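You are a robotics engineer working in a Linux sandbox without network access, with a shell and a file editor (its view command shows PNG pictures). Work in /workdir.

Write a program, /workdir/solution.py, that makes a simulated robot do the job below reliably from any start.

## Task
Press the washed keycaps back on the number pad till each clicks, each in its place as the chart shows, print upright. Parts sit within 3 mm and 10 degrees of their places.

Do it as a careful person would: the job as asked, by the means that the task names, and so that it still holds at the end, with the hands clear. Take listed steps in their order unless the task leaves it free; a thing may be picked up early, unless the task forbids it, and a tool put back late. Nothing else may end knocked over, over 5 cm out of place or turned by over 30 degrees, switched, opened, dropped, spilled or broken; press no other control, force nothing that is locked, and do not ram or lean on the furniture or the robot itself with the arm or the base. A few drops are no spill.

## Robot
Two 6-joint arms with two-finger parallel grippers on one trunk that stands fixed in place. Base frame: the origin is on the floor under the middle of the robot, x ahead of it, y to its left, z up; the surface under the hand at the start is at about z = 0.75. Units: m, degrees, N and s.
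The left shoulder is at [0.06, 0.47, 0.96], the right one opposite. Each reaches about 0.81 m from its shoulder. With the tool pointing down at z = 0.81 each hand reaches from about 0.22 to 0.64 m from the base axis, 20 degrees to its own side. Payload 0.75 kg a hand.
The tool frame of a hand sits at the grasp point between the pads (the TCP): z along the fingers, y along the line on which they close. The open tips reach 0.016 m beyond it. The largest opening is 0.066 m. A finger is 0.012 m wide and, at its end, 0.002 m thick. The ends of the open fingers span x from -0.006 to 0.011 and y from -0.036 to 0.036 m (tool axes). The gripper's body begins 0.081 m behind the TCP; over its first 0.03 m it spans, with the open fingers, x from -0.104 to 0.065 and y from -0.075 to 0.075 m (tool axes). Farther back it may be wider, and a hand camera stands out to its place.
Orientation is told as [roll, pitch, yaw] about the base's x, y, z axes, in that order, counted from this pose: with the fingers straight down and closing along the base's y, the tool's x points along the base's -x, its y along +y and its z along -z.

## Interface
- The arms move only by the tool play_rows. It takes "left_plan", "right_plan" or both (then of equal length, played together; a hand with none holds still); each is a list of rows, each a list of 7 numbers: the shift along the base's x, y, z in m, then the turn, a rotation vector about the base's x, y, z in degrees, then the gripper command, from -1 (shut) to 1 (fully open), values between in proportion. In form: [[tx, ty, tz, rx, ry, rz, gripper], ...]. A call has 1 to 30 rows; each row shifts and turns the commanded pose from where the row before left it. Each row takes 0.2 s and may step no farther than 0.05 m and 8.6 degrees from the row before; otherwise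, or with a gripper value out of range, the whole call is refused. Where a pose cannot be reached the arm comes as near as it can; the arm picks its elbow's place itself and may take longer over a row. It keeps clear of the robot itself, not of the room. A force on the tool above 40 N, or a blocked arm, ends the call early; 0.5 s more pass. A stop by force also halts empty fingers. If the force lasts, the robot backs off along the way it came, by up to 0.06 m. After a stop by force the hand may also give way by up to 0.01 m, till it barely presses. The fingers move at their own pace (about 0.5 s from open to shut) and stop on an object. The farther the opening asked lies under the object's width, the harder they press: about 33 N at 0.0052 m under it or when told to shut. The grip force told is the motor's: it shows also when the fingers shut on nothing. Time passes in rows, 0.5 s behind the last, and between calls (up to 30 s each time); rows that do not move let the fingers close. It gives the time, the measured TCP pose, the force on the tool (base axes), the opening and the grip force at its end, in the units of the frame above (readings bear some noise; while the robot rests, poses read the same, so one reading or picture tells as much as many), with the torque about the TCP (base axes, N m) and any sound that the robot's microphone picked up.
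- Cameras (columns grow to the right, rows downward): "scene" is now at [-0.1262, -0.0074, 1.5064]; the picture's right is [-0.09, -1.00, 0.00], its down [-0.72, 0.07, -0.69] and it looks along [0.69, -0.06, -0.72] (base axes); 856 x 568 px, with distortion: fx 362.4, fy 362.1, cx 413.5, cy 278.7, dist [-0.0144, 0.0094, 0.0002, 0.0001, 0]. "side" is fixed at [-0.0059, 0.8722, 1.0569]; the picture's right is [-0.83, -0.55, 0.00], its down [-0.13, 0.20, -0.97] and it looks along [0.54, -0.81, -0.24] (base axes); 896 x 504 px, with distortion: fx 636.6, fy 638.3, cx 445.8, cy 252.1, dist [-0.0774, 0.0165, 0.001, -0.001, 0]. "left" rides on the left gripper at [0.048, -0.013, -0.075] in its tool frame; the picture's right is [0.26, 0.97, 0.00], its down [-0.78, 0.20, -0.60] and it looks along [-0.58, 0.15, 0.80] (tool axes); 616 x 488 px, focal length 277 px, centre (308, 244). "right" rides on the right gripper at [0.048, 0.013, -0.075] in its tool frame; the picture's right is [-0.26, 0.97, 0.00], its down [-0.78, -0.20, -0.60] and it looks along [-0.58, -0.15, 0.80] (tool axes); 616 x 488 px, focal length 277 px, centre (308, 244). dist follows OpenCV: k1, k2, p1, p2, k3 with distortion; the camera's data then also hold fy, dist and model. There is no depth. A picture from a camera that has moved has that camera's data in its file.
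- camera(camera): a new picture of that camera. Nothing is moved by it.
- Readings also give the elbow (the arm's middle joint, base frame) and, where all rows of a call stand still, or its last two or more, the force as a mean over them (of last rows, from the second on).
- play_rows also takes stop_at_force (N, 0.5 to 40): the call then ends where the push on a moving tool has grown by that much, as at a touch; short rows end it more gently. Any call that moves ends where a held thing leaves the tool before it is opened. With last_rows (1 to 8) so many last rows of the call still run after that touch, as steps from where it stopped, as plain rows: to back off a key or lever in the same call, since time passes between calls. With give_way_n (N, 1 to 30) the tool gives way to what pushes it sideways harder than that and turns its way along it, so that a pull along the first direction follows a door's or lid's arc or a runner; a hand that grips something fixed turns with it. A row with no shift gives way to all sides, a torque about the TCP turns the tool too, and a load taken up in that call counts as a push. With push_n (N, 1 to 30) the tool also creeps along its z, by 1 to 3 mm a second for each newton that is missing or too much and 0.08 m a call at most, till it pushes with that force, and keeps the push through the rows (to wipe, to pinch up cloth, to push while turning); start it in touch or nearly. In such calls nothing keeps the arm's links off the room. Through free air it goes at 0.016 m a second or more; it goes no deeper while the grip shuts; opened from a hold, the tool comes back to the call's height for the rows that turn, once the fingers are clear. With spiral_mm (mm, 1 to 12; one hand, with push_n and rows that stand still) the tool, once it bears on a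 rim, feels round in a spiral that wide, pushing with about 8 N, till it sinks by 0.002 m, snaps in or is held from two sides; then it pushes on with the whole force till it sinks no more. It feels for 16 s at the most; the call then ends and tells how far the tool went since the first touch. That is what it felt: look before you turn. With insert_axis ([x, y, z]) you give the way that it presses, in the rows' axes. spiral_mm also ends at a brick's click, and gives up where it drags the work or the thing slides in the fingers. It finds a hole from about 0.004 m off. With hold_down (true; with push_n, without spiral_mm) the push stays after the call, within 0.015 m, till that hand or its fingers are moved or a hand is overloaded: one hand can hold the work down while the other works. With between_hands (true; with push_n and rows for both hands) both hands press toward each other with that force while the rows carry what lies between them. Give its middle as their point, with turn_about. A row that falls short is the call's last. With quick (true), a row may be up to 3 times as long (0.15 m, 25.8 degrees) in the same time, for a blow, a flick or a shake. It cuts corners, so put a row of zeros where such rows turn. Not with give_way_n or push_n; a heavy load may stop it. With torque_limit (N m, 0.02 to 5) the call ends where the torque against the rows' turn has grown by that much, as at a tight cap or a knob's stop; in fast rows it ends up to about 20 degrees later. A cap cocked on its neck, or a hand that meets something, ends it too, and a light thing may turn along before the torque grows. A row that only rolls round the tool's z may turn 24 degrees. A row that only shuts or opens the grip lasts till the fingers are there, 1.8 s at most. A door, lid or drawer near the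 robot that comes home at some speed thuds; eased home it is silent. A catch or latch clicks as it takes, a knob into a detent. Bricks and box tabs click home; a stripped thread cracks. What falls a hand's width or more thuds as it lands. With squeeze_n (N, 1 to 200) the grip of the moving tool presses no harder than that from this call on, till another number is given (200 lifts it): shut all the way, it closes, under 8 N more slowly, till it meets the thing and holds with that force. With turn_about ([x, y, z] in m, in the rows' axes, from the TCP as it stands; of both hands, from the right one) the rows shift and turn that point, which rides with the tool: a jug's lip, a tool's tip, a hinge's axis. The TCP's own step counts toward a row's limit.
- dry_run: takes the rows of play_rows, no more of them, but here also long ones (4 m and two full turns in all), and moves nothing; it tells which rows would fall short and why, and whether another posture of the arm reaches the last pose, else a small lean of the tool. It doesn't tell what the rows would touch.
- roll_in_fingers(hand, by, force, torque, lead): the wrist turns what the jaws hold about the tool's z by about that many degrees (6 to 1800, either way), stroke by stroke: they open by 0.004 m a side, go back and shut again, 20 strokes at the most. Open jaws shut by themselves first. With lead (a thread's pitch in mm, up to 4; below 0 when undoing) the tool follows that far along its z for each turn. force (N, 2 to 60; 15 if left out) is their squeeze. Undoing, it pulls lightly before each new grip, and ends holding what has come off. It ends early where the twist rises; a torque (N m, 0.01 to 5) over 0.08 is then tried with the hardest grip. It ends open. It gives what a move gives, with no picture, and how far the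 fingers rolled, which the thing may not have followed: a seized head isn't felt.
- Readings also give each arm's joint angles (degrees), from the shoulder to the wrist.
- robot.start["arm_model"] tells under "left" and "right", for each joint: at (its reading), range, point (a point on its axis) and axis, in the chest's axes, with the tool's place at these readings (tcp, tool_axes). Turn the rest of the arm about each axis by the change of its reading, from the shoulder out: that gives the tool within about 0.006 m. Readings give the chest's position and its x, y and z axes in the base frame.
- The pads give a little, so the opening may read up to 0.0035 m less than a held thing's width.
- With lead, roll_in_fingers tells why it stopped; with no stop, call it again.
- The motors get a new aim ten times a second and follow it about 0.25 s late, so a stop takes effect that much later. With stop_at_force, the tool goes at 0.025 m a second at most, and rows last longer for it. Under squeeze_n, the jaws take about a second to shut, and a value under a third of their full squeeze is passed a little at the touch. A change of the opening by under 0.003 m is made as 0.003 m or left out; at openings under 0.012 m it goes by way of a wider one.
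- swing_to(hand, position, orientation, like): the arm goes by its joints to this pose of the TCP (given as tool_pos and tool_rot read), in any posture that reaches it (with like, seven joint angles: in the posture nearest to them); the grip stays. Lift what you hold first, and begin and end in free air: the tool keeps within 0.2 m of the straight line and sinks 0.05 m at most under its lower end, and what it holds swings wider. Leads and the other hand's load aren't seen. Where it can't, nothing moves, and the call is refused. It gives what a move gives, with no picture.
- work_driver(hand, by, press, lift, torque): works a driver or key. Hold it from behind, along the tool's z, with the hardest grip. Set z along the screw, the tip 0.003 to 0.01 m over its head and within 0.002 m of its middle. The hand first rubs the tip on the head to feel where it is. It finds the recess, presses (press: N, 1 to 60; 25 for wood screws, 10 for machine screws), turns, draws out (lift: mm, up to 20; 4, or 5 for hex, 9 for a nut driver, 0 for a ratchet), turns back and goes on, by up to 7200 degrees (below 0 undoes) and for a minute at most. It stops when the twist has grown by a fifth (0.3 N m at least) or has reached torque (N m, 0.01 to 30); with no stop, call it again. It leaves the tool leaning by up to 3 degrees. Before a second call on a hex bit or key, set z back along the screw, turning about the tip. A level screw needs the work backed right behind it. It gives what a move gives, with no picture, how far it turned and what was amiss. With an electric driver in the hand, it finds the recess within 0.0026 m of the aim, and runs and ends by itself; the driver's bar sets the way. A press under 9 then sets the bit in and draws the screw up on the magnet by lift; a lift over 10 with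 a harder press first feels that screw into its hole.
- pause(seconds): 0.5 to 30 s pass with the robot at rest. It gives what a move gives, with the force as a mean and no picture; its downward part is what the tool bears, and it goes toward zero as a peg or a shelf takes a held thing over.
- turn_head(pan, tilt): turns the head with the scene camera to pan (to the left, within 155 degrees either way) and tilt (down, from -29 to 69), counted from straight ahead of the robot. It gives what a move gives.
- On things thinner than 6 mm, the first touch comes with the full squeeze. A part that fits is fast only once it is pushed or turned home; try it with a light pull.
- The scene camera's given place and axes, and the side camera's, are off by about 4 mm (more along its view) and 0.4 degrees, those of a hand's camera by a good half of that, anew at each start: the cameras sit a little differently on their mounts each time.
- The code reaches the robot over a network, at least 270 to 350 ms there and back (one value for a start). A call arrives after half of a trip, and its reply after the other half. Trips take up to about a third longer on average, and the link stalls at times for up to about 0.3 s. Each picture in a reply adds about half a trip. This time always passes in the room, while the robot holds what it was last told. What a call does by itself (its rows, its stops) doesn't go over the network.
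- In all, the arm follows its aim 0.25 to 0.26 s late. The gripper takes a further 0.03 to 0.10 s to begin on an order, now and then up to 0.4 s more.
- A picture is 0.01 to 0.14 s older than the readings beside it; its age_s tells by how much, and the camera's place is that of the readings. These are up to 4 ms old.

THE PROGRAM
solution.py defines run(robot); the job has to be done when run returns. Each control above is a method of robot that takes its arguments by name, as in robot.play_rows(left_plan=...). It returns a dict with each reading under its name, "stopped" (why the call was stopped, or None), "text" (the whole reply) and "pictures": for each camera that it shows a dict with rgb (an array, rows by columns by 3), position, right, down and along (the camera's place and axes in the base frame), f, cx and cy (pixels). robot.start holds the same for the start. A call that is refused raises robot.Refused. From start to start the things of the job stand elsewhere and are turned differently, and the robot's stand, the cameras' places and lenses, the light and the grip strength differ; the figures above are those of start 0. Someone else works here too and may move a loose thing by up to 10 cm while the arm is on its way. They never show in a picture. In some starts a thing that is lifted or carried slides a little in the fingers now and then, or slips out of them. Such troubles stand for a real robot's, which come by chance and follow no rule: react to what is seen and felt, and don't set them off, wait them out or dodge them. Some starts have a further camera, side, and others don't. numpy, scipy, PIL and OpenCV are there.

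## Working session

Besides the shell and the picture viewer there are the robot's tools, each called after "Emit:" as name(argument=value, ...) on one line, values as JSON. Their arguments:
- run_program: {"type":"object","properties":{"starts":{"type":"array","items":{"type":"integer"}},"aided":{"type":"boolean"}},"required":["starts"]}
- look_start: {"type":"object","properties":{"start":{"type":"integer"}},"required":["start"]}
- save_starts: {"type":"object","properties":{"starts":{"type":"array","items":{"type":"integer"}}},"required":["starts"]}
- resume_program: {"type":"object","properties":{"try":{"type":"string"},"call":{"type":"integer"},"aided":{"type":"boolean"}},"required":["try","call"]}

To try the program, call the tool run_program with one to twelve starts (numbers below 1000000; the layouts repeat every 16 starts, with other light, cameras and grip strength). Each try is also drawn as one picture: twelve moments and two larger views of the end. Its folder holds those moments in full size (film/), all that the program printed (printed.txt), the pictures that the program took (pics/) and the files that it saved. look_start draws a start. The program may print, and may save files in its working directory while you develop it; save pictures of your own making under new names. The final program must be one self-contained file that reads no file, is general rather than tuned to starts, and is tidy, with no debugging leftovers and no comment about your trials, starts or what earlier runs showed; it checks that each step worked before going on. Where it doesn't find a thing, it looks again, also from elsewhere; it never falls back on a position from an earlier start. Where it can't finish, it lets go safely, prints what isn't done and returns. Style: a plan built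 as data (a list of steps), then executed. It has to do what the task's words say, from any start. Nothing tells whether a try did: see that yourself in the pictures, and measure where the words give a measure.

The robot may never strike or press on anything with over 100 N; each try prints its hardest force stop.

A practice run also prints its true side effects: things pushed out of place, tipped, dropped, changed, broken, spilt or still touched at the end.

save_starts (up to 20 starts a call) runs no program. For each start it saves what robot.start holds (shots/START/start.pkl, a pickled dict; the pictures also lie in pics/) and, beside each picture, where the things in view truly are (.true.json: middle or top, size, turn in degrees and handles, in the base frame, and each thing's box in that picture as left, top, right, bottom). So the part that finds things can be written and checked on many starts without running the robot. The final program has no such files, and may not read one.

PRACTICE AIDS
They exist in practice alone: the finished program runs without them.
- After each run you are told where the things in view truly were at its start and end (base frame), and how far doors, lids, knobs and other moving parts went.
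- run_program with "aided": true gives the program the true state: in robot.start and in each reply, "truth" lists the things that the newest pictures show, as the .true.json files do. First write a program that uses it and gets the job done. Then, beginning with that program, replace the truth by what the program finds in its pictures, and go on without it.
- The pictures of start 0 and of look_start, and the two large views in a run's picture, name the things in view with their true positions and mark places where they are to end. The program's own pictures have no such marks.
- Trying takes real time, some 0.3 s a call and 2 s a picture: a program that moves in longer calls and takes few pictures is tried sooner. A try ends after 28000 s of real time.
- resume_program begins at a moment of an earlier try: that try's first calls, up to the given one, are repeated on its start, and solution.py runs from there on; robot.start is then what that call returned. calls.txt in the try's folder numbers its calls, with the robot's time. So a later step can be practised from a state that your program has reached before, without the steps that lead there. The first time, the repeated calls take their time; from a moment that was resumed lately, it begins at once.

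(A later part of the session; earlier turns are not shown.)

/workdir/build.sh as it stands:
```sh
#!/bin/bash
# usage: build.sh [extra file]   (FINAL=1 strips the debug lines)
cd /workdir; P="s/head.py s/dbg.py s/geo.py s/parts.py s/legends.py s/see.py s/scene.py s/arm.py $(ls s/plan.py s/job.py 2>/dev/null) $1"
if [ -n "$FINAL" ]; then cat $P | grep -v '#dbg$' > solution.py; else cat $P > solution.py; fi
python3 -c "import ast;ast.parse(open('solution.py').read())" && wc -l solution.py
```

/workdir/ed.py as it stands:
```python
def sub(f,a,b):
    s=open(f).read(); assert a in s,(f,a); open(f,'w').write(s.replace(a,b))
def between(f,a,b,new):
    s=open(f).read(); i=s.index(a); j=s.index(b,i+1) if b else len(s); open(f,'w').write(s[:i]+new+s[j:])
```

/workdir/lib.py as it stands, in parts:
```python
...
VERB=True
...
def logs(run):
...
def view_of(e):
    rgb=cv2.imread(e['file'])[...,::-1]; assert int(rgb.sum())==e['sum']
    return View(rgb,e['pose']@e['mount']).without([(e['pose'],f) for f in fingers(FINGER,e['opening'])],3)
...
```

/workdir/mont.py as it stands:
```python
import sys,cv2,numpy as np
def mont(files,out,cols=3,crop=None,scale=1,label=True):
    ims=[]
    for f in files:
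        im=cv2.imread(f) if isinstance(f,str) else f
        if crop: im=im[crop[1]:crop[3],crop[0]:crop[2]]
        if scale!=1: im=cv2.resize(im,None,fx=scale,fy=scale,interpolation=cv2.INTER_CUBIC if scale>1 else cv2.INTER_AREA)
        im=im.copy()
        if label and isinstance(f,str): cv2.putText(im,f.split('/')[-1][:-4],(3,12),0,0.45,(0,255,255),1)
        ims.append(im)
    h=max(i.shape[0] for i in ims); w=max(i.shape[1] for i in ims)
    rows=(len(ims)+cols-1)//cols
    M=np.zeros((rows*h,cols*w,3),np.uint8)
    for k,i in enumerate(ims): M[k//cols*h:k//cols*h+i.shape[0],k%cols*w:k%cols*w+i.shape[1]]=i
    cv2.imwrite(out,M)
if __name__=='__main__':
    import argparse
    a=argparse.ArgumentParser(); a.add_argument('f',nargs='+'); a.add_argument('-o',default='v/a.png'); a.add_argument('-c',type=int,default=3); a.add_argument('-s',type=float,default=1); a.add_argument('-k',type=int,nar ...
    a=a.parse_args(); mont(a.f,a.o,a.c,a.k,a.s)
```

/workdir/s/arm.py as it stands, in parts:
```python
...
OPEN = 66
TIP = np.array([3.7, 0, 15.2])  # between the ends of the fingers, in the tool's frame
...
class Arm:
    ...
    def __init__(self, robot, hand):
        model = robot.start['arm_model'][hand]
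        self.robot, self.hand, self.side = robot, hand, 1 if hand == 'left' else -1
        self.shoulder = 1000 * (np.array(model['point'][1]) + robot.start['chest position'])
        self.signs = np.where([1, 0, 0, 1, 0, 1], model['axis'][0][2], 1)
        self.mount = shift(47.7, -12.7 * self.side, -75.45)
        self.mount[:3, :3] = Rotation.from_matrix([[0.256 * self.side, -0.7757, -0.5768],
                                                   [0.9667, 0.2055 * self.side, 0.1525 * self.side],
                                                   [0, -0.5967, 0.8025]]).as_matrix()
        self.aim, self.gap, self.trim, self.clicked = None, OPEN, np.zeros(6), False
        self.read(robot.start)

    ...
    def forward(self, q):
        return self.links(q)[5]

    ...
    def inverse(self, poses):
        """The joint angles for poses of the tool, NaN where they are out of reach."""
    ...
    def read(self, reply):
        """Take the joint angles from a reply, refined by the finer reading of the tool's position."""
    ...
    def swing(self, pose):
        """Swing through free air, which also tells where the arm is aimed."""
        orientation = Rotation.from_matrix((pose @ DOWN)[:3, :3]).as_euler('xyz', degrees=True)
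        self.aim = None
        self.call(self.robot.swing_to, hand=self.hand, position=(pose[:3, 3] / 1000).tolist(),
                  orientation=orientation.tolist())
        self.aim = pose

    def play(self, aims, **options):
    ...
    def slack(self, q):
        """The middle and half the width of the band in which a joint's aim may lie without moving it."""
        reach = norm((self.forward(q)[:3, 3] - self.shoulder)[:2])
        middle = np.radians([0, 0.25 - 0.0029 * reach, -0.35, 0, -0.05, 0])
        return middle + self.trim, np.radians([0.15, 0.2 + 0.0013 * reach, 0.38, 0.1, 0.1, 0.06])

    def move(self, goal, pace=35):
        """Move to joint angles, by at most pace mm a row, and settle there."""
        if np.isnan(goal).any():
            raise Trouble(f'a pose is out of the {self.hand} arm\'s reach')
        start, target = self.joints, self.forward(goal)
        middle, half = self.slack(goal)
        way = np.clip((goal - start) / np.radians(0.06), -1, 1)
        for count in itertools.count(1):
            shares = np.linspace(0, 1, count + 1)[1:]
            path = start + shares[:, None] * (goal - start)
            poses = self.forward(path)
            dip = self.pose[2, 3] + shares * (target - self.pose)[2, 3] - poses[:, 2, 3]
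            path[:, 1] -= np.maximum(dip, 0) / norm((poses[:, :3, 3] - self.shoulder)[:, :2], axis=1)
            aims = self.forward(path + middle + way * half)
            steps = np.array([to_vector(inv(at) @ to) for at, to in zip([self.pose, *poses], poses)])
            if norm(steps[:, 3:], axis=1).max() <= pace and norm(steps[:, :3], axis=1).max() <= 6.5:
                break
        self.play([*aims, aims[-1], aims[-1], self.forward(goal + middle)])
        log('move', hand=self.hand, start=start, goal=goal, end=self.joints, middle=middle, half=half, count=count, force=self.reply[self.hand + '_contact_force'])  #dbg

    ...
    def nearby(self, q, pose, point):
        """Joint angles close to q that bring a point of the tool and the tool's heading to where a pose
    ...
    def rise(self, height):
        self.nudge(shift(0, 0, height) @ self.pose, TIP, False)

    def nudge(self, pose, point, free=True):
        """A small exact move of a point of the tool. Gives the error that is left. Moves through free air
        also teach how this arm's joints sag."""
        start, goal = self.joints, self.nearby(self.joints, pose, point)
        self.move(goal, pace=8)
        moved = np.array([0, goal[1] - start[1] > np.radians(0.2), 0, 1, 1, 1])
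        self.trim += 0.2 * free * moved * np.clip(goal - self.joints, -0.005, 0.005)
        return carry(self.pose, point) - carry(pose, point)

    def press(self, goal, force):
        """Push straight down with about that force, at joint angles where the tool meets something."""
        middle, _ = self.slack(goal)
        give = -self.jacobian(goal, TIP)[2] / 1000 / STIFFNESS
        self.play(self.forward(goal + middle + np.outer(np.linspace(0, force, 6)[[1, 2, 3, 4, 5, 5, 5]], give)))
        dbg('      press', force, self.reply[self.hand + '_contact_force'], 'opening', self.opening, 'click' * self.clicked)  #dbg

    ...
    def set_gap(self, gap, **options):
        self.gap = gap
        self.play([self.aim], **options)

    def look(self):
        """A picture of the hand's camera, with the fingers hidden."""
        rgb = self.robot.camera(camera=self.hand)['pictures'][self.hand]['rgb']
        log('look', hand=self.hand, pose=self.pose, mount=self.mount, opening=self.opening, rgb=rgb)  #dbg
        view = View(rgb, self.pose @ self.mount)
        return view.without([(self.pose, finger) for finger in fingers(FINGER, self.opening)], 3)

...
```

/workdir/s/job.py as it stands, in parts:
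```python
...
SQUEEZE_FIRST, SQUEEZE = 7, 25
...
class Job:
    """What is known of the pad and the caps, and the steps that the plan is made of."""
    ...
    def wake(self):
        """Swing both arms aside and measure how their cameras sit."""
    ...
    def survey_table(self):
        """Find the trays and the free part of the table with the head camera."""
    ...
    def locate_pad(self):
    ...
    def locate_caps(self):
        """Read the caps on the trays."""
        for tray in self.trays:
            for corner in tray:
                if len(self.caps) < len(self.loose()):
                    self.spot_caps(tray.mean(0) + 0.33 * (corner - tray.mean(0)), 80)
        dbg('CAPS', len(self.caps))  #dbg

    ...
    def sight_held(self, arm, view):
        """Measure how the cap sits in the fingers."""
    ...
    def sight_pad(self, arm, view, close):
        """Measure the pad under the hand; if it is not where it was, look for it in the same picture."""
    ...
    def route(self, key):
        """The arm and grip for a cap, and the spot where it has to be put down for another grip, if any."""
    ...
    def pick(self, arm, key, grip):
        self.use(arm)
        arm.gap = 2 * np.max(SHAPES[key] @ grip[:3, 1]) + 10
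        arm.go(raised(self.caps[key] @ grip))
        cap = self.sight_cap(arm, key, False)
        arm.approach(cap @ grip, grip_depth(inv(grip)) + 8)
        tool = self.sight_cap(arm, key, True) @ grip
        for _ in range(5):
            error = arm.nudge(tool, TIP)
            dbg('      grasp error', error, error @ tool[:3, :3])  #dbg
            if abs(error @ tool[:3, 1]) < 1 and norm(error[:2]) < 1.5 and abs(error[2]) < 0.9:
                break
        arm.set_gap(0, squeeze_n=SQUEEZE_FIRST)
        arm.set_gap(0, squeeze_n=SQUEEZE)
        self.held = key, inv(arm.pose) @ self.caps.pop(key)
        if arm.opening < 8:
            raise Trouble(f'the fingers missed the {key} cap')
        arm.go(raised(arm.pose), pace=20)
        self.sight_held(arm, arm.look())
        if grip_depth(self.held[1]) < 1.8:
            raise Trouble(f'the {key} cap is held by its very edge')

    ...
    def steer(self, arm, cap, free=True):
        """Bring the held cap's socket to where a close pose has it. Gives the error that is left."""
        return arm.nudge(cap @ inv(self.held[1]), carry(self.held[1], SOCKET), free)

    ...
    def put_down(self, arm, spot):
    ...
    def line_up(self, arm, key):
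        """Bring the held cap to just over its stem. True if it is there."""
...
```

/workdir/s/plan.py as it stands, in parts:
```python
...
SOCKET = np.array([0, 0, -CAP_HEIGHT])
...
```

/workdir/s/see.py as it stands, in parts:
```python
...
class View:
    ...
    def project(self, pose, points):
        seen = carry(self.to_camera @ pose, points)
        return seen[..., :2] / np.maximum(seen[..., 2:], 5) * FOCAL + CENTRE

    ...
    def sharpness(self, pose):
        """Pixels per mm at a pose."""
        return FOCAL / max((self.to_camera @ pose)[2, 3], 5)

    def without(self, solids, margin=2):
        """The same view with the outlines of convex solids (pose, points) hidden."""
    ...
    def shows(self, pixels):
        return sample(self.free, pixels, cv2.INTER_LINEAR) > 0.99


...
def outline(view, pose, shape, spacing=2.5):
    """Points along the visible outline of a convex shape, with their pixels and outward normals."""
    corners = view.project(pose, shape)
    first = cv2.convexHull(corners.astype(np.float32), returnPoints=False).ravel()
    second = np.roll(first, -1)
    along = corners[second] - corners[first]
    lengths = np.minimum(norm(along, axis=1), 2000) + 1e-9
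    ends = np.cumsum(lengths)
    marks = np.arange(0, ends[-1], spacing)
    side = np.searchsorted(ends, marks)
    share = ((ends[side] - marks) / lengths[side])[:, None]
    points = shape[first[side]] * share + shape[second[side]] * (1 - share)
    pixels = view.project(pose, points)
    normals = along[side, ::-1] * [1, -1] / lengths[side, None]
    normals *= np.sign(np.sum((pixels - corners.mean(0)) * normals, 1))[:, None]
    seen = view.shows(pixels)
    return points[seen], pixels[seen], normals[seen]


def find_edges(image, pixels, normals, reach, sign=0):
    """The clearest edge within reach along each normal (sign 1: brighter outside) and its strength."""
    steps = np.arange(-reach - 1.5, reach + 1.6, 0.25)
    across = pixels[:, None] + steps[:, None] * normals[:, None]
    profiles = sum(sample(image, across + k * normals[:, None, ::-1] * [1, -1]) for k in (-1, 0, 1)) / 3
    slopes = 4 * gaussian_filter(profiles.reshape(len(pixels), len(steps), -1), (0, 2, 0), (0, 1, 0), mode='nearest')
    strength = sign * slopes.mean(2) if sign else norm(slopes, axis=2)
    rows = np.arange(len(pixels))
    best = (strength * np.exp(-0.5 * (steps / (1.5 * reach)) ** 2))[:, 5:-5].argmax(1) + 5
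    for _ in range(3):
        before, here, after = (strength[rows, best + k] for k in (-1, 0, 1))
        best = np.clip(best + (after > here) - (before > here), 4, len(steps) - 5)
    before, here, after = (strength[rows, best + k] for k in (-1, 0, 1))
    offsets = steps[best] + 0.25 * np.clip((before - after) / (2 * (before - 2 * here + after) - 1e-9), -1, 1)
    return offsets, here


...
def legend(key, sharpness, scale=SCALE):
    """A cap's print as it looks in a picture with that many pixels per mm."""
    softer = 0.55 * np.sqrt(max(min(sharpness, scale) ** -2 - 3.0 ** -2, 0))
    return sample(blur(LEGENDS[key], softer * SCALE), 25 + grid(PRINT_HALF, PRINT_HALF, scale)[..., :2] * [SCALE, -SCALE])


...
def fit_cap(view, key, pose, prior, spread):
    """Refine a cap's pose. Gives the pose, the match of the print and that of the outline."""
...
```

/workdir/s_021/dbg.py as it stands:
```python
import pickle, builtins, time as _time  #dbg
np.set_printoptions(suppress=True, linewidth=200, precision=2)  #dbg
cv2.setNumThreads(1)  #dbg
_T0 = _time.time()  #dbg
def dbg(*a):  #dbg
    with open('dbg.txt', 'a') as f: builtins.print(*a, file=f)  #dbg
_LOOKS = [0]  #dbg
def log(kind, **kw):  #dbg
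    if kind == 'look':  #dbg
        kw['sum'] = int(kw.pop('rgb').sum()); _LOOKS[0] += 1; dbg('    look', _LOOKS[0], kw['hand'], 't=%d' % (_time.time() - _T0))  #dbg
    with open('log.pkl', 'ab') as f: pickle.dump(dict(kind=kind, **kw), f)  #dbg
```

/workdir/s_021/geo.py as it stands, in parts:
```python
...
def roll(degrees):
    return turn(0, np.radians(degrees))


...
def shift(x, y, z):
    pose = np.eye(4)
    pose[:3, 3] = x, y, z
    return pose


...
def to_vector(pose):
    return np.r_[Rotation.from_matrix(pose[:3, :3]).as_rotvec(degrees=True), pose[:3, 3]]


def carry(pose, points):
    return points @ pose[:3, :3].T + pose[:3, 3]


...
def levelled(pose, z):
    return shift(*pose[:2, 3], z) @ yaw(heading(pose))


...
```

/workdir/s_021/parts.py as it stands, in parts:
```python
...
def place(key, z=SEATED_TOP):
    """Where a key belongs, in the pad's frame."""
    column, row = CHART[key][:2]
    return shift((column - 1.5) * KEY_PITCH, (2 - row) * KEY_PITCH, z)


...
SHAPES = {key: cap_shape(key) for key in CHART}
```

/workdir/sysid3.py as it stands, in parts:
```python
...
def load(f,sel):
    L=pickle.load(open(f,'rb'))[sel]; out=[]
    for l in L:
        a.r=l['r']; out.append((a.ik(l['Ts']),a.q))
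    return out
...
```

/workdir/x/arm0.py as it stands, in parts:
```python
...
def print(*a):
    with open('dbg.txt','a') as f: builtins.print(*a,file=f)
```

View /workdir/v/a.png

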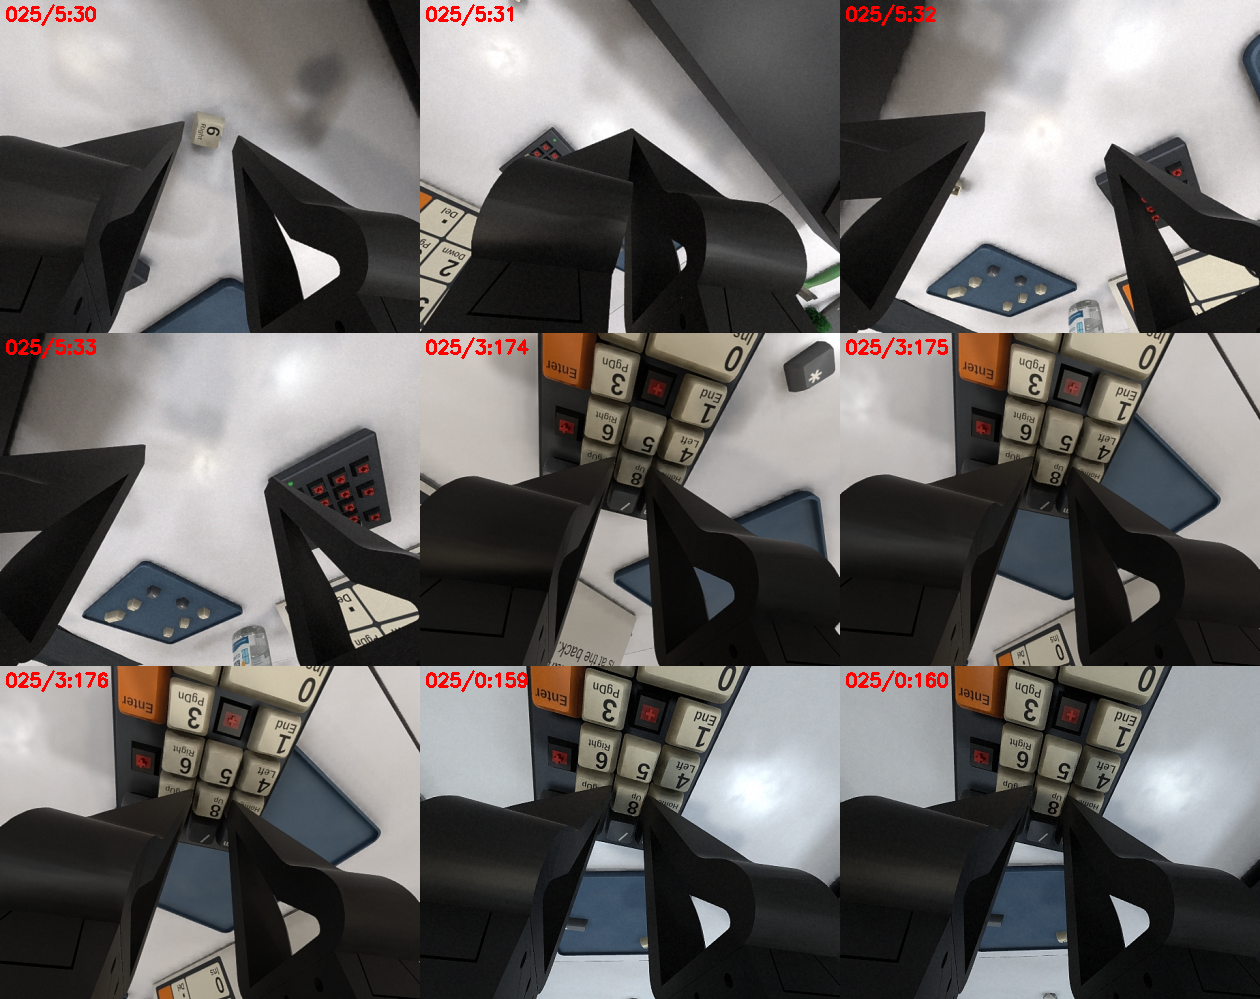

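```bash
cd /workdir && cp -r s s_025 && cat >> s/dbg.py <<'E'
_CALLS = [0]  #dbg
class Counting:  #dbg
    def __init__(self, robot): self._r = robot; self.start = robot.start; self.Refused = robot.Refused  #dbg
    def __getattr__(self, name):  #dbg
        def call(**kw):  #dbg
            _CALLS[0] += 1; return getattr(self._r, name)(**kw)  #dbg
        return call  #dbg
def checkpoint(job):  #dbg
    state = {k: v for k, v in job.__dict__.items() if k not in ('robot', 'arms')}  #dbg
    for k, v in state.items():  #dbg
        if isinstance(v, Arm): state[k] = ('ARM', v.hand)  #dbg
        if isinstance(v, dict) and v and isinstance(next(iter(v)), Arm): state[k] = {('ARM', a.hand): p for a, p in v.items()}  #dbg
    arms = [{k: v for k, v in a.__dict__.items() if k not in ('robot', 'reply')} for a in job.arms]  #dbg
    with open('states.pkl', 'ab') as f: f.write(zlib.compress(pickle.dumps((_CALLS[0], state, arms)), 1).hex().encode() + b'\n')  #dbg
    return _CALLS[0]  #dbg
def restore(robot, folder, call):  #dbg
    states = [pickle.loads(zlib.decompress(bytes.fromhex(l))) for l in open('/workdir/runs/%s/states.pkl' % folder)]  #dbg
    _CALLS[0], state, arms = [s for s in states if s[0] == call][-1]  #dbg
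    now = robot.start; robot.start = pickle.load(open('/workdir/shots/0/start.pkl', 'rb'))  #dbg
    job = Job(robot); robot.start = now  #dbg
    for a, d in zip(job.arms, arms): a.__dict__.update(d)  #dbg
    arm = lambda k: job.arms[k[1] == 'right'] if isinstance(k, tuple) and k[:1] == ('ARM',) else k  #dbg
    for k, v in state.items(): setattr(job, k, {arm(a): p for a, p in v.items()} if isinstance(v, dict) else arm(v) if isinstance(v, tuple) and isinstance(v[0], str) else v)  #dbg
    return job  #dbg
E
python - <<'E'
from ed import *
# anchored nudges
sub('s/arm.py',"self.aim, self.gap, self.trim, self.clicked = None, OPEN, np.zeros(6), False","self.aim, self.joint_aims, self.trim = None, None, np.zeros(6)\n        self.gap, self.clicked = OPEN, False")
sub('s/arm.py','''    def move(self, goal, pace=35):
        """Move to joint angles, by at most pace mm a row, and settle there."""''','''    def move(self, goal, pace=35, still=()):
        """Move to joint angles, by at most pace mm a row, and settle there. Still joints keep their aims."""''')
sub('s/arm.py','''        middle, half = self.slack(goal)
        way =''','''        middle, half = self.slack(goal)
        for joint in still:
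            middle[joint] = self.joint_aims[joint] - goal[joint]
        self.joint_aims = goal + middle
        way =''')
sub('s/arm.py',"self.play([*aims, aims[-1], aims[-1], self.forward(goal + middle)])","self.play([*aims, aims[-1], aims[-1], self.forward(self.joint_aims)])")
between('s/arm.py','''        start, goal = self.joints, self.nearby(self.joints, pose, point)''','''    def press(''','''        start, goal = self.joints, self.nearby(self.joints, pose, point)
        self.move(goal, pace=8, still=(0, 2))
        error = carry(self.pose, point) - carry(pose, point)
        if free and norm(error) < 4:
            moved = np.array([0, goal[1] - start[1] > np.radians(0.2), 0, 1, 1, 1])
            self.trim += 0.2 * moved * np.clip(goal - self.joints, -0.005, 0.005)
        return error

''')
sub('s/arm.py',"        self.aim = pose\n","        self.aim, self.joint_aims = pose, self.inverse(pose)\n")
# print mask inside the outline
sub('s/see.py','''    seen = view.shows(pixels)
    pattern = legend(key, view.sharpness(pose))
    if abs''','''    seen = view.shows(pixels) & (inset(view.project(pose, SHAPES[key]), pixels) > 1.5)
    pattern = legend(key, view.sharpness(pose))
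    if abs''')
sub('s/see.py','''def find_edges(''','''def inset(corners, pixels):
    """How far pixels lie inside the convex outline of some corners."""
    hull = cv2.convexHull(corners.astype(np.float32))[:, 0]
    normals = (np.roll(hull, -1, 0) - hull)[:, ::-1] * [-1, 1]
    normals /= norm(normals, axis=1)[:, None] + 1e-9
    return np.min(pixels @ normals.T - np.sum(hull * normals, 1), -1)


def find_edges(''')
E
cat t5.py
```

```text
exec(open('lib.py').read()); ims=[]; cache={}
for a in sys.argv[1:]:
    run,want=a.split(':'); run='%s_start%s'%tuple(run.split('/')); n=0
    if run not in cache: cache[run]=logs(run)
    for e in cache[run]:
        if e['kind']=='look': n+=1; look=e
        if e['kind']=='held' and n==int(want):
            v=view_of(look); c=v.project(e['pose'],np.array([0,0,-4.])).astype(int); S=3; R=52
            im=cv2.resize(v.rgb.astype(np.uint8)[c[1]-R:c[1]+R,c[0]-R:c[0]+R,::-1],None,fx=S,fy=S,interpolation=cv2.INTER_CUBIC)
            im=(255*(im/255.)**0.7).astype(np.uint8)
            pts,px,nn=outline(v,e['pose'],SHAPES[e['key']])
            for q in px: cv2.circle(im,tuple(np.round((q-c+R+.5)*S-.5).astype(int)),1,(0,255,0),-1)
            cv2.putText(im,a,(3,14),0,.5,(0,255,255)); ims.append(im)
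mont(ims,'v/a.png',4)
```

```bash
cd /workdir && cat > t11.py <<'E'
exec(open('lib.py').read()); VERB=False
import collections
res=collections.defaultdict(list)
for run in sys.argv[1:]:
    n=0
    for e in logs(run):
        if e['kind']=='look': n+=1; look=e
        if e['kind']=='held':
            v=view_of(look); p,m,s=fit_cap(v,e['key'],e['pose'],e['before'],(3,3,3,1.5,1.5,1.5))
            res[e['key']].append(m)
            if m<0.8: print(run,n,e['key'],'%.2f %.2f'%(m,s),to_vector(inv(e['pose'])@p))
for k,v in res.items(): print(k,np.round(np.percentile(v,[0,25,50]),2))
E
OMP_NUM_THREADS=1 python t11.py 025_start0 025_start1 025_start3 025_start4 025_start5 025_start6
```

```text
025_start1 114 five 0.75 0.95 [ 1.13 -0.04 -0.29 -0.02 -0.   -0.05]
025_start6 188 enter 0.80 0.98 [-0.03  0.   -0.01  0.    0.   -0.  ]
four [0.91 0.93 0.95]
six [0.92 0.94 0.95]
lock [0.84 0.92 0.93]
star [0.85 0.89 0.91]
dot [0.85 0.88 0.93]
five [0.75 0.94 0.95]
slash [0.87 0.9  0.92]
minus [0.89 0.89 0.93]
zero [0.92 0.93 0.96]
seven [0.9  0.92 0.93]
nine [0.89 0.94 0.94]
one [0.91 0.94 0.95]
three [0.88 0.94 0.94]
enter [0.8  0.85 0.9 ]
eight [0.94 0.95 0.96]
two [0.85 0.85 0.87]
plus [0.86 0.9  0.91]
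```

```bash
cd /workdir && python - <<'E'
from ed import *
sub('s/job.py',"        arm.set_gap(0, squeeze_n=SQUEEZE)\n","")
E
cat > x/e1.py <<'E'


def run(robot):
    job = Job(Counting(robot))
    job.wake(); job.survey_table(); job.locate_caps(); job.locate_pad()
    dbg('CHECK', checkpoint(job))
    key = 'five'
    while True:
        arm, grip, spot = job.route(key)
        job.pick(arm, key, grip)
        if spot is None: break
        job.put_down(arm, spot)
    dbg('CHECK', checkpoint(job))
    job.line_up(arm, key)
    for h, dx, dy, more in [(5, 0, 0, 1.0), (6.5, 0, 0, 0.3), (8.5, 0, 0, 2), (6.5, 0.8, 0, 1), (6.5, 0, 0.8, 3), (6.5, 1.3, 0, 3), (6.5, 0, -1.3, 3), (8.5, 1, 1, 3), (4.5, 1.8, 0, 3), (4.5, 0, 2.3, 3), (6.5, 0, 0, 3)]:
        target = job.pads[arm] @ place(key) @ shift(dx, dy, h)
        for _ in range(3):
            e = job.steer(arm, target)
            if norm(e) < 0.5: break
        job.sight_held(arm, view := arm.look())
        pad = job.sight_pad(arm, view, True)
        cap = arm.pose @ job.held[1]
        dbg('BEFORE', (h, dx, dy), to_vector(inv(pad @ place(key)) @ cap), carry(inv(pad @ place(key)) @ cap, SOCKET) - SOCKET)
        was = arm.opening
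        arm.set_gap(was + more)
        dbg('OPEN', was, more, arm.opening, arm.reply[arm.hand + '_grip_force'])
        held, job.held = job.held, None
        arm.set_gap(was + 8)
        view = arm.look()
        cap, match, share = fit_cap(view, key, pad @ place(key) @ shift(dx, dy, 2), pad @ place(key) @ shift(dx, dy, 2), (10, 10, 10, 3, 3, 3))
        pad = job.sight_pad(arm, view.without([(cap, SHAPES[key])]), True)
        dbg('AFTER', '%.2f %.2f' % (match, share), to_vector(inv(pad @ place(key)) @ cap), carry(inv(pad @ place(key)) @ cap, SOCKET) - SOCKET)
        dbg('CHECK', checkpoint(job))
        tool = levelled(cap, cap[2, 3]) @ grip
        for _ in range(3):
            e = arm.nudge(tool, TIP)
            if norm(e) < 0.9: break
        arm.set_gap(0)
        job.held = key, inv(arm.pose) @ cap
        arm.rise(5)
        job.sight_held(arm, view := arm.look())
        pad = job.sight_pad(arm, view, True)
E
./build.sh x/e1.py
```

```text
1350 solution.py
```

Emit:
run_program(starts=[0,1])

```text
start 0: the program crashed; ended at 166 s after 93 calls; force stops 0; side effects: none; picture: runs/028_start0/film.png
truly, at the start (base frame, m): number pad middle [0.454, 0.139, 0.758], turned -14.0 degrees; lock keycap middle [0.465, 0.353, 0.76], turned -102.0 degrees; slash keycap middle [0.386, -0.116, 0.76], turned -88.0 degrees; star keycap middle [0.523, 0.482, 0.76], turned -101.0 degrees; minus keycap middle [0.445, -0.112, 0.76], turned -17.0 degrees; seven keycap middle [0.386, -0.179, 0.76], turned -97.0 degrees; eight keycap middle [0.506, -0.235, 0.76], turned -77.0 degrees; nine keycap middle [0.404, 0.414, 0.76], turned 168.0 degrees; plus keycap middle [0.522, 0.411, 0.76], turned -104.0 degrees; four keycap middle [0.443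, -0.175, 0.76], turned -86.0 degrees; five keycap middle [0.468, 0.484, 0.76], turned -96.0 degrees; six keycap middle [0.448, -0.238, 0.76], turned 4.0 degrees; one keycap middle [0.5, -0.172, 0.76], turned -65.0 degrees; two keycap middle [0.408, 0.481, 0.76], turned -68.0 degrees; three keycap middle [0.467, 0.417, 0.76], turned -177.0 degrees; enter keycap middle [0.523, 0.351, 0.76], turned -75.0 degrees
truly, at the end (base frame, m): number pad middle [0.453, 0.139, 0.758], turned -14.0 degrees; lock keycap middle [0.465, 0.353, 0.76], turned -102.0 degrees; slash keycap middle [0.386, -0.116, 0.76], turned -88.0 degrees; star keycap middle [0.523, 0.482, 0.76], turned -101.0 degrees; minus keycap middle [0.445, -0.112, 0.76], turned -17.0 degrees; seven keycap middle [0.386, -0.179, 0.76], turned -97.0 degrees; eight keycap middle [0.506, -0.235, 0.76], turned -77.0 degrees; nine keycap middle [0.404, 0.414, 0.76], turned 168.0 degrees; plus keycap middle [0.522, 0.411, 0.76], turned -104.0 degrees; four keycap middle [0.443, -0.175, 0.76], turned -86.0 degrees; five keycap middle [0.45, 0.136, 0.778], turned -14.0 degrees; six keycap middle [0.448, -0.238, 0.76], turned 4.0 degrees; one keycap middle [0.5, -0.172, 0.76], turned -65.0 degrees; two keycap middle [0.408, 0.481, 0.76], turned -68.0 degrees; three keycap middle [0.467, 0.417, 0.76], turned -177.0 degrees; enter keycap middle [0.523, 0.351, 0.76], turned -75.0 degrees
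Traceback (most recent call last):
  File "solution.py", line 1348, in run
    arm.rise(5)
    ~~~~~~~~^^^
  File "solution.py", line 770, in rise
    self.nudge(shift(0, 0, height) @ self.pose, TIP, False)
    ~~~~~~~~~~^^^^^^^^^^^^^^^^^^^^^^^^^^^^^^^^^^^^^^^^^^^^^
  File "solution.py", line 776, in nudge
    self.move(goal, pace=8, still=(0, 2))
    ~~~~~~~~~^^^^^^^^^^^^^^^^^^^^^^^^^^^^
  File "solution.py", line 749, in move
    self.play([*aims, aims[-1], aims[-1], self.forward(self.joint_aims)])
    ~~~~~~~~~^^^^^^^^^^^^^^^^^^^^^^^^^^^^^^^^^^^^^^^^^^^^^^^^^^^^^^^^^^^^
  File "solution.py", line 715, in play
    self.play_rows(rows, **options)
    ~~~~~~~~~~~~~~^^^^^^^^^^^^^^^^^
  File "solution.py", line 721, in play_rows
    self.call(self.robot.play_rows, **{self.hand + '_plan': rows[first:first + 30]}, **options)
    ~~~~~~~~~^^^^^^^^^^^^^^^^^^^^^^^^^^^^^^^^^^^^^^^^^^^^^^^^^^^^^^^^^^^^^^^^^^^^^^^^^^^^^^^^^^
  File "solution.py", line 698, in call
    raise Trouble(f'the {self.hand} arm was {reply["stopped"]}')
<run_path>.Trouble: the left arm was stopped in row 4 (left hand): the held thing left the tool; the commanded pose is now the measured one

start 1: the program crashed; ended at 184 s after 107 calls; force stops 0; side effects: pad five is still touched; picture: runs/028_start1/film.png
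truly, at the start (base frame, m): number pad middle [0.455, -0.009, 0.758], turned -21.0 degrees; lock keycap middle [0.456, 0.274, 0.76], turned -100.0 degrees; slash keycap middle [0.412, -0.233, 0.76], turned -100.0 degrees; star keycap middle [0.509, 0.404, 0.76], turned -99.0 degrees; minus keycap middle [0.47, -0.242, 0.76], turned -29.0 degrees; seven keycap middle [0.399, -0.294, 0.76], turned -109.0 degrees; eight keycap middle [0.504, -0.375, 0.76], turned -89.0 degrees; nine keycap middle [0.392, 0.333, 0.76], turned 170.0 degrees; plus keycap middle [0.51, 0.333, 0.76], turned -102.0 degrees; four keycap middle [0.455, -0.303, 0.76], turned -99.0 degrees; five keycap middle [0.453, 0.405, 0.76], turned -94.0 degrees; six keycap middle [0.447, -0.365, 0.76], turned -8.0 degrees; one keycap middle [0.511, -0.312, 0.76], turned -77.0 degrees; two keycap middle [0.394, 0.4, 0.76], turned -66.0 degrees; three keycap middle [0.455, 0.338, 0.76], turned -175.0 degrees; enter keycap middle [0.513, 0.274, 0.76], turned -73.0 degrees
truly, at the end (base frame, m): number pad middle [0.454, -0.008, 0.758], turned -22.0 degrees; lock keycap middle [0.456, 0.274, 0.76], turned -100.0 degrees; slash keycap middle [0.412, -0.233, 0.76], turned -100.0 degrees; star keycap middle [0.509, 0.404, 0.76], turned -99.0 degrees; minus keycap middle [0.47, -0.242, 0.76], turned -29.0 degrees; seven keycap middle [0.399, -0.294, 0.76], turned -109.0 degrees; eight keycap middle [0.504, -0.375, 0.76], turned -89.0 degrees; nine keycap middle [0.392, 0.333, 0.76], turned 170.0 degrees; plus keycap middle [0.51, 0.333, 0.76], turned -102.0 degrees; four keycap middle [0.455, -0.303, 0.76], turned -99.0 degrees; five keycap middle [0.437, -0.005, 0.785], turned -21.0 degrees; six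 keycap middle [0.447, -0.365, 0.76], turned -8.0 degrees; one keycap middle [0.511, -0.312, 0.76], turned -77.0 degrees; two keycap middle [0.394, 0.4, 0.76], turned -66.0 degrees; three keycap middle [0.455, 0.338, 0.76], turned -175.0 degrees; enter keycap middle [0.513, 0.274, 0.76], turned -73.0 degrees
Traceback (most recent call last):
  File "solution.py", line 1349, in run
    job.sight_held(arm, view := arm.look())
    ~~~~~~~~~~~~~~^^^^^^^^^^^^^^^^^^^^^^^^^
  File "solution.py", line 981, in sight_held
    raise Trouble(f'the {key} cap does not sit in the fingers as it should')
<run_path>.Trouble: the five cap does not sit in the fingers as it should
```

```bash
cd /workdir && for s in 0 1; do echo == $s; sed -n '/^ROUTE/,$p' runs/028_start$s/dbg.txt | grep -v "look\|  pad " | cut -c1-150; done
```

```text
== 0
ROUTE five cost 1.2 left 90 0 None t=100

      found five match 0.97 share 1.00 sharp 1.9 [ -1.8   -1.39 -96.38 466.46 483.11 766.5 ]
      found five match 0.96 share 0.97 sharp 2.6 [ -1.58  -1.64 -96.44 467.2  484.33 767.01]
      grasp error [-0.34  0.12 -1.87] [0.35 0.15 1.87]
      grasp error [ 0.15  0.2  -0.64] [-0.12  0.24  0.63]
      held five match 0.95 share 0.89 [-0.09  0.47  0.16 -0.26 -0.02  0.44] opening 17.3 tip [ 0.1   0.25 -9.69]
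CHECK 37
      track 0.95 [-0.1   0.    0.04]
      track 0.95 [0.05 0.01 0.05]
    over [-0.66 -1.14  7.36] [-0.29 -0.17 -0.14]
      steer [ 1.27 -0.87  1.32]
      steer [-0.12 -0.6   0.39]
      track 0.95 [0.01 0.01 0.05]
    over [-0.25 -0.75  2.44] [-0.01 -0.24 -0.  ]
      steer [ 0.26 -0.7   0.46]
      steer [-0.61 -0.35  0.47]
      steer [-0.09 -0.34  0.47]
      track 0.95 [-0.07 -0.    0.05]
    over [ 0.18 -0.33  2.34] [ 0.12 -0.25  0.04]
      held five match 0.95 share 0.88 [ 0.19 -0.33 -0.19  0.03 -0.09  0.23] opening 17.3 tip [ 0.    0.3  -9.92]
BEFORE (5, 0, 0) [ 0.42 -0.45 -0.23 -0.45 -0.26  5.2 ] [-0.35 -0.17  5.2 ]
OPEN 17.3 1.0 17.3 7.2
AFTER 0.96 0.84 [ 0.57 -0.69 -0.19 -0.06  0.17  0.93] [0.09 0.29 0.93]
CHECK 53
      held five match 0.94 share 0.87 [ 0.07  0.28 -0.02  0.49 -0.32 -0.  ] opening 17.0 tip [-0.11 -0.53 -8.7 ]
      held five match 0.95 share 0.91 [ 0.13  0.11  0.04  0.03 -0.06  0.07] opening 17.0 tip [-0.13 -0.5  -8.77]
BEFORE (6.5, 0, 0) [ 0.92  0.    0.02 -0.57  0.16  5.69] [-0.57  0.36  5.69]
OPEN 17.0 0.3 17.0 8.3
AFTER 0.95 0.90 [ 0.58 -0.66 -1.35 -0.23 -0.09  1.  ] [-0.08  0.03  1.01]
CHECK 64
      held five match 0.95 share 0.89 [ 0.09 -0.27  0.18 -0.28 -0.12  0.62] opening 17.3 tip [ 0.02 -0.66 -9.76]
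      held five match 0.95 share 0.89 [ 0.09  0.07 -0.08  0.01 -0.03  0.03] opening 17.3 tip [ 0.02 -0.65 -9.79]
BEFORE (8.5, 0, 0) [ 0.83 -1.18  0.03 -0.08  0.    8.58] [0.17 0.18 8.59]
OPEN 17.3 2 20.400000000000002 0.1
AFTER 0.96 0.99 [ 0.65 -0.88 -0.02 -0.14  0.06  0.87] [0.05 0.2  0.87]
CHECK 76
      held five match 0.95 share 0.93 [ 0.13  0.17 -0.43  0.3  -0.04  0.49] opening 16.7 tip [ 0.05 -0.31 -8.4 ]
      held five match 0.95 share 0.91 [ 0.08  0.07  0.03  0.01 -0.04  0.07] opening 16.7 tip [ 0.04 -0.29 -8.46]
BEFORE (6.5, 0.8, 0) [ 0.72 -1.11 -0.15  1.14 -0.44  6.63] [ 1.38 -0.28  6.63]
OPEN 16.7 1 16.7 8.5
AFTER 0.25 0.62 [-6.64  8.51  7.32  1.07  0.77  0.79] [-0.66 -0.77  1.01]
CHECK 88
      NOTE ['stopped in row 4 (left hand): the held thing left the tool; the commanded pose is now the measured one'] 0.0 [446.91 138.92 788.74]
== 1
ROUTE five cost 2.6 left 180 15 None t=80

      found five match 0.98 share 1.00 sharp 1.8 [  0.66   0.98 -96.04 448.74 406.75 763.52]
      found five match 0.96 share 0.98 sharp 2.6 [  0.51   0.6  -96.76 449.73 403.56 764.65]
      grasp error [ 0.53  0.3  -0.64] [-0.51 -0.5   0.53]
      held five match 0.96 share 1.00 [-0.66 -0.25 -0.07  1.    0.67  0.44] opening 17.4 tip [ 2.45  0.1  -8.6 ]
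CHECK 36
      track 0.96 [ 0.15 -0.02  0.01]
      track 0.96 [ 0.17 -0.02  0.01]
    over [0.45 1.34 8.35] [-0.2  -0.27 -0.16]
      steer [-0.82  1.34 -2.51]
      steer [-0.7   1.27  0.45]
      steer [-1.4   1.05 -1.79]
      track 0.96 [ 0.26 -0.02  0.01]
    over [-1.15  0.56  0.31] [-0.82 -0.04 -0.02]
      steer [ 1.88 -2.6   5.95]
      steer [ 1.08 -2.12  2.71]
      steer [-0.04 -0.99  2.32]
      track 0.96 [ 0.22 -0.02  0.01]
    over [ 0.29 -0.85  4.31] [-0.92 -0.1   0.01]
      steer [-0.5   1.04 -0.68]
      steer [-0.69 -0.   -0.68]
      track 0.96 [ 0.22 -0.02  0.01]
    over [-0.72 -0.34  1.41] [-0.88  0.14 -0.  ]
      steer [ 0.01 -0.89  1.99]
      steer [-0.83  1.84 -1.81]
      steer [ 0.99 -1.38  3.33]
      track 0.96 [ 0.27 -0.02  0.01]
    over [ 1.34 -0.86  5.24] [-1.14 -0.55 -0.09]
      steer [ 0.76 -1.67  3.03]
      steer [-0.3   1.7  -0.52]
      steer [ 0.24 -2.15  1.07]
      held five match 0.96 share 1.00 [ 0.2   0.32 -0.23  0.03  0.    0.26] opening 17.4 tip [ 2.46  0.08 -8.85]
BEFORE (5, 0, 0) [-0.15  0.46 -0.01 -0.12  0.24  2.19] [-0.22  0.21  2.19]
OPEN 17.4 1.0 17.4 6.9
AFTER 0.96 0.97 [ 1.32 -1.13 -0.69 -0.11 -0.37  0.95] [ 0.14 -0.09  0.96]
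CHECK 66
      held five match 0.95 share 0.92 [0.67 0.16 0.24 0.29 0.05 0.1 ] opening 17.1 tip [ 4.76 -0.06 -7.46]
      held five match 0.95 share 0.97 [-0.9  -0.24  0.35 -0.07 -0.   -0.1 ] opening 17.1 tip [ 4.8   0.03 -7.38]
BEFORE (6.5, 0, 0) [ 0.68 -1.75  0.31  0.72 -1.33  8.1 ] [ 1.1  -1.19  8.11]
OPEN 17.1 0.3 17.1 6.8
AFTER 0.96 1.00 [ 1.41 -1.01 -2.22 -0.3  -0.2   0.96] [-0.08  0.1   0.97]
CHECK 79
      held five match 0.96 share 1.00 [-1.3  -0.21 -0.07  0.1  -0.21  0.08] opening 16.5 tip [ 3.71  0.11 -6.6 ]
      held five match 0.95 share 1.00 [-0.14 -0.13  0.08  0.01  0.01  0.06] opening 16.5 tip [ 3.68  0.11 -6.67]
BEFORE (8.5, 0, 0) [-0.87 -2.03  0.28  0.79 -0.36 11.07] [ 1.23 -0.54 11.08]
OPEN 16.5 2 19.5 0.0
AFTER 0.96 1.00 [ 1.47 -0.86  1.02 -0.28 -0.4   0.97] [-0.09 -0.08  0.98]
CHECK 90
      held five match 0.95 share 1.00 [-0.76 -0.13  0.05 -0.07 -0.84 -0.03] opening 16.5 tip [ 4.28  0.15 -6.69]
      held five match 0.95 share 1.00 [-0.02 -0.29  0.05  0.01  0.02  0.09] opening 16.5 tip [ 4.24  0.12 -6.8 ]
BEFORE (6.5, 0.8, 0) [ 1.37 -0.82 -0.12 -2.07  0.94  3.72] [-1.89  1.24  3.73]
OPEN 16.5 1 16.5 5.7
AFTER 0.00 0.61 [-3.5   7.46 -0.85  0.69  0.12  1.46] [-0.92 -0.62  1.59]
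CHECK 103
      held five match 0.23 share 0.30 [ 0.87 -5.24 29.59 10.21  4.98  3.44] opening 17.7 tip [ -8.06  -1.47 -10.7 ]
```

```bash
cd /workdir && cat a4.py; python a4.py 028/1 14 22 | cut -c1-200; grep -c look runs/028_start0/dbg.txt runs/028_start1/dbg.txt
```

```text
exec(open('lib.py').read())
run='%s_start%s'%tuple(sys.argv[1].split('/')); a,b=int(sys.argv[2]),int(sys.argv[3]); n=0
for e in logs(run):
    if e['kind']=='look':
        n+=1
        if a<=n<=b: print('look',n)
    if e['kind']=='move' and a<=n<b:
        d=np.degrees; arm=mkarm(e['hand'])
        print('q',d(e['goal']).round(0).astype(int),'step',d(e['goal']-e['start']),'err',d(e['end']-e['goal']),'mid',d(e['middle'])[[1,3,4]],'n',e['count'],'F',e['force'])
look 14
q [-55  56  50  13  63 143] step [-0.41  4.23 -0.58  3.32 -0.81  0.09] err [ 0.03  0.08 -0.56 -0.32  0.37  0.51] mid [-1.55 -0.04 -0.04] n 3 F [-2.6, 4.5, -0.8]
look 15
q [-55  57  49  13  63 143] step [ 0.    0.62  0.   -0.27 -0.59 -0.23] err [ 0.08  0.08  0.27 -0.23 -0.04  0.33] mid [-1.55 -0.04 -0.04] n 1 F [5.7, -7.8, -1.6]
q [-55  57  50  12  62 143] step [ 0.   -0.22  0.   -0.   -0.24 -0.24] err [-0.02 -0.26  0.42  0.1   0.04  0.24] mid [-1.57  0.01 -0.03] n 1 F [2.5, -2.7, -1.2]
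q [-55  57  50  13  62 143] step [ 0.    0.07  0.    0.   -0.45 -0.38] err [-0.01 -0.09  0.49 -0.11 -0.16  0.18] mid [-1.57 -0.01 -0.04] n 1 F [1.2, -1.8, -1.4]
look 16
q [-55  56  51  13  62 143] step [ 0.   -0.14  0.    0.05 -0.23 -0.1 ] err [ 0.03 -0.44 -0.18 -0.05 -0.26  0.  ] mid [-1.57  0.01 -0.01] n 1 F [-2.3, 3.1, 0.2]
q [-55  57  50  12  62 143] step [ 0.    0.52  0.   -0.07  0.43  0.1 ] err [-0.02 -0.03 -0.41 -0.04 -0.04  0.1 ] mid [-1.57  0.01 -0.01] n 1 F [0.4, -0.6, -0.6]
q [-55  57  50  12  62 143] step [ 0.    0.22  0.    0.05  0.45 -0.03] err [-0.02 -0.04 -0.4  -0.15  0.36  0.13] mid [-1.56  0.02  0.  ] n 1 F [-2.5, 2.4, -0.5]
look 17
q [-55  57  50  12  63 143] step [ 0.    0.22  0.    0.19  0.02 -0.05] err [ 0.01 -0.    0.1   0.01  0.17  0.05] mid [-1.55  0.05 -0.06] n 1 F [3.4, -4.5, -0.2]
q [-55  57  50  12  63 143] step [ 0.   -0.05  0.   -0.02 -0.27 -0.06] err [ 0.    0.01  0.09 -0.17 -0.03  0.06] mid [-1.55  0.04 -0.09] n 1 F [-0.4, -0.4, -1.4]
look 18
q [-55  57  50  12  62 143] step [ 0.   -0.04  0.    0.21 -0.07 -0.08] err [ 0.   -0.01 -0.4  -0.21  0.35  0.08] mid [-1.55  0.08 -0.08] n 1 F [-0.7, -0.4, -0.9]
q [-55  57  49  12  63 143] step [0.   0.19 0.   0.15 0.04 0.03] err [-0.   -0.2   0.73  0.15 -0.31 -0.13] mid [-1.55  0.12 -0.14] n 1 F [0.2, -0.9, -1.1]
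q [-55  57  50  13  62 143] step [ 0.   -0.15  0.   -0.07 -0.41 -0.06] err [ 0.02 -0.34  0.09 -0.03 -0.3   0.06] mid [-1.55  0.09 -0.08] n 1 F [-1.5, 1.1, -1.1]
look 19
q [-55  57  50  13  62 143] step [ 0.    0.29  0.    0.01  0.2  -0.08] err [-0.01  0.04 -0.65 -0.11  0.38  0.08] mid [-1.55  0.1  -0.03] n 1 F [-2.9, 4.1, -0.5]
q [-55  57  49  12  63 143] step [0.   0.27 0.   0.07 0.26 0.06] err [-0.02 -0.32  0.76  0.32 -0.34 -0.16] mid [-1.56  0.12 -0.08] n 1 F [2.8, -3.0, -1.6]
q [-55  57  50  13  62 143] step [ 0.   -0.03  0.   -0.17 -0.4  -0.07] err [-0.08  0.03 -0.22 -0.02 -0.22 -0.23] mid [-1.5   0.06 -0.03] n 1 F [-0.5, 1.6, -0.7]
q [-55  57  50  13  62 143] step [0.   0.14 0.   0.27 0.41 0.11] err [-0.    0.32 -0.52 -0.07  0.39 -0.01] mid [-1.5   0.06  0.02] n 1 F [-0.4, 0.9, 0.0]
q [-55  57  49  13  63 143] step [ 0.   -0.07  0.    0.01  0.12  0.14] err [ 0.01  0.01 -0.2   0.09  0.46  0.16] mid [-1.5   0.08 -0.04] n 1 F [1.6, -2.5, -0.5]
q [-55  57  49  13  63 143] step [ 0.    0.08  0.   -0.15 -0.26 -0.08] err [-0.02 -0.03  0.51  0.05 -0.21  0.08] mid [-1.5   0.06 -0.1 ] n 1 F [5.0, -7.1, 0.6]
look 20
look 21
q [-55  57  50  13  62 144] step [ 0.    0.04  0.   -0.05 -0.8   0.65] err [ 0.01 -0.05 -0.24  0.05  0.17  0.05] mid [-1.5   0.05 -0.05] n 1 F [-0.4, 0.9, -0.1]
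q [-55  57  50  13  62 144] step [ 0.    0.16  0.   -0.11  0.06  0.03] err [ 0.01 -0.08  0.02  0.01 -0.04 -0.03] mid [-1.5   0.04 -0.09] n 1 F [2.7, -3.8, -1.7]
q [-55  57  50  13  62 144] step [ 0.    0.07  0.   -0.04  0.02  0.04] err [-0.    0.34 -0.9  -0.16  0.77  0.06] mid [-1.5   0.04 -0.08] n 1 F [-3.7, 5.3, -0.5]
q [-55  57  49  13  63 144] step [ 0.   -0.5   0.   -0.05  0.42  0.11] err [ 0.02  0.11  0.02  0.13 -0.11 -0.11] mid [-1.51  0.07 -0.14] n 1 F [3.0, -4.6, -0.4]
look 22
runs/028_start0/dbg.txt:28
runs/028_start1/dbg.txt:31
```

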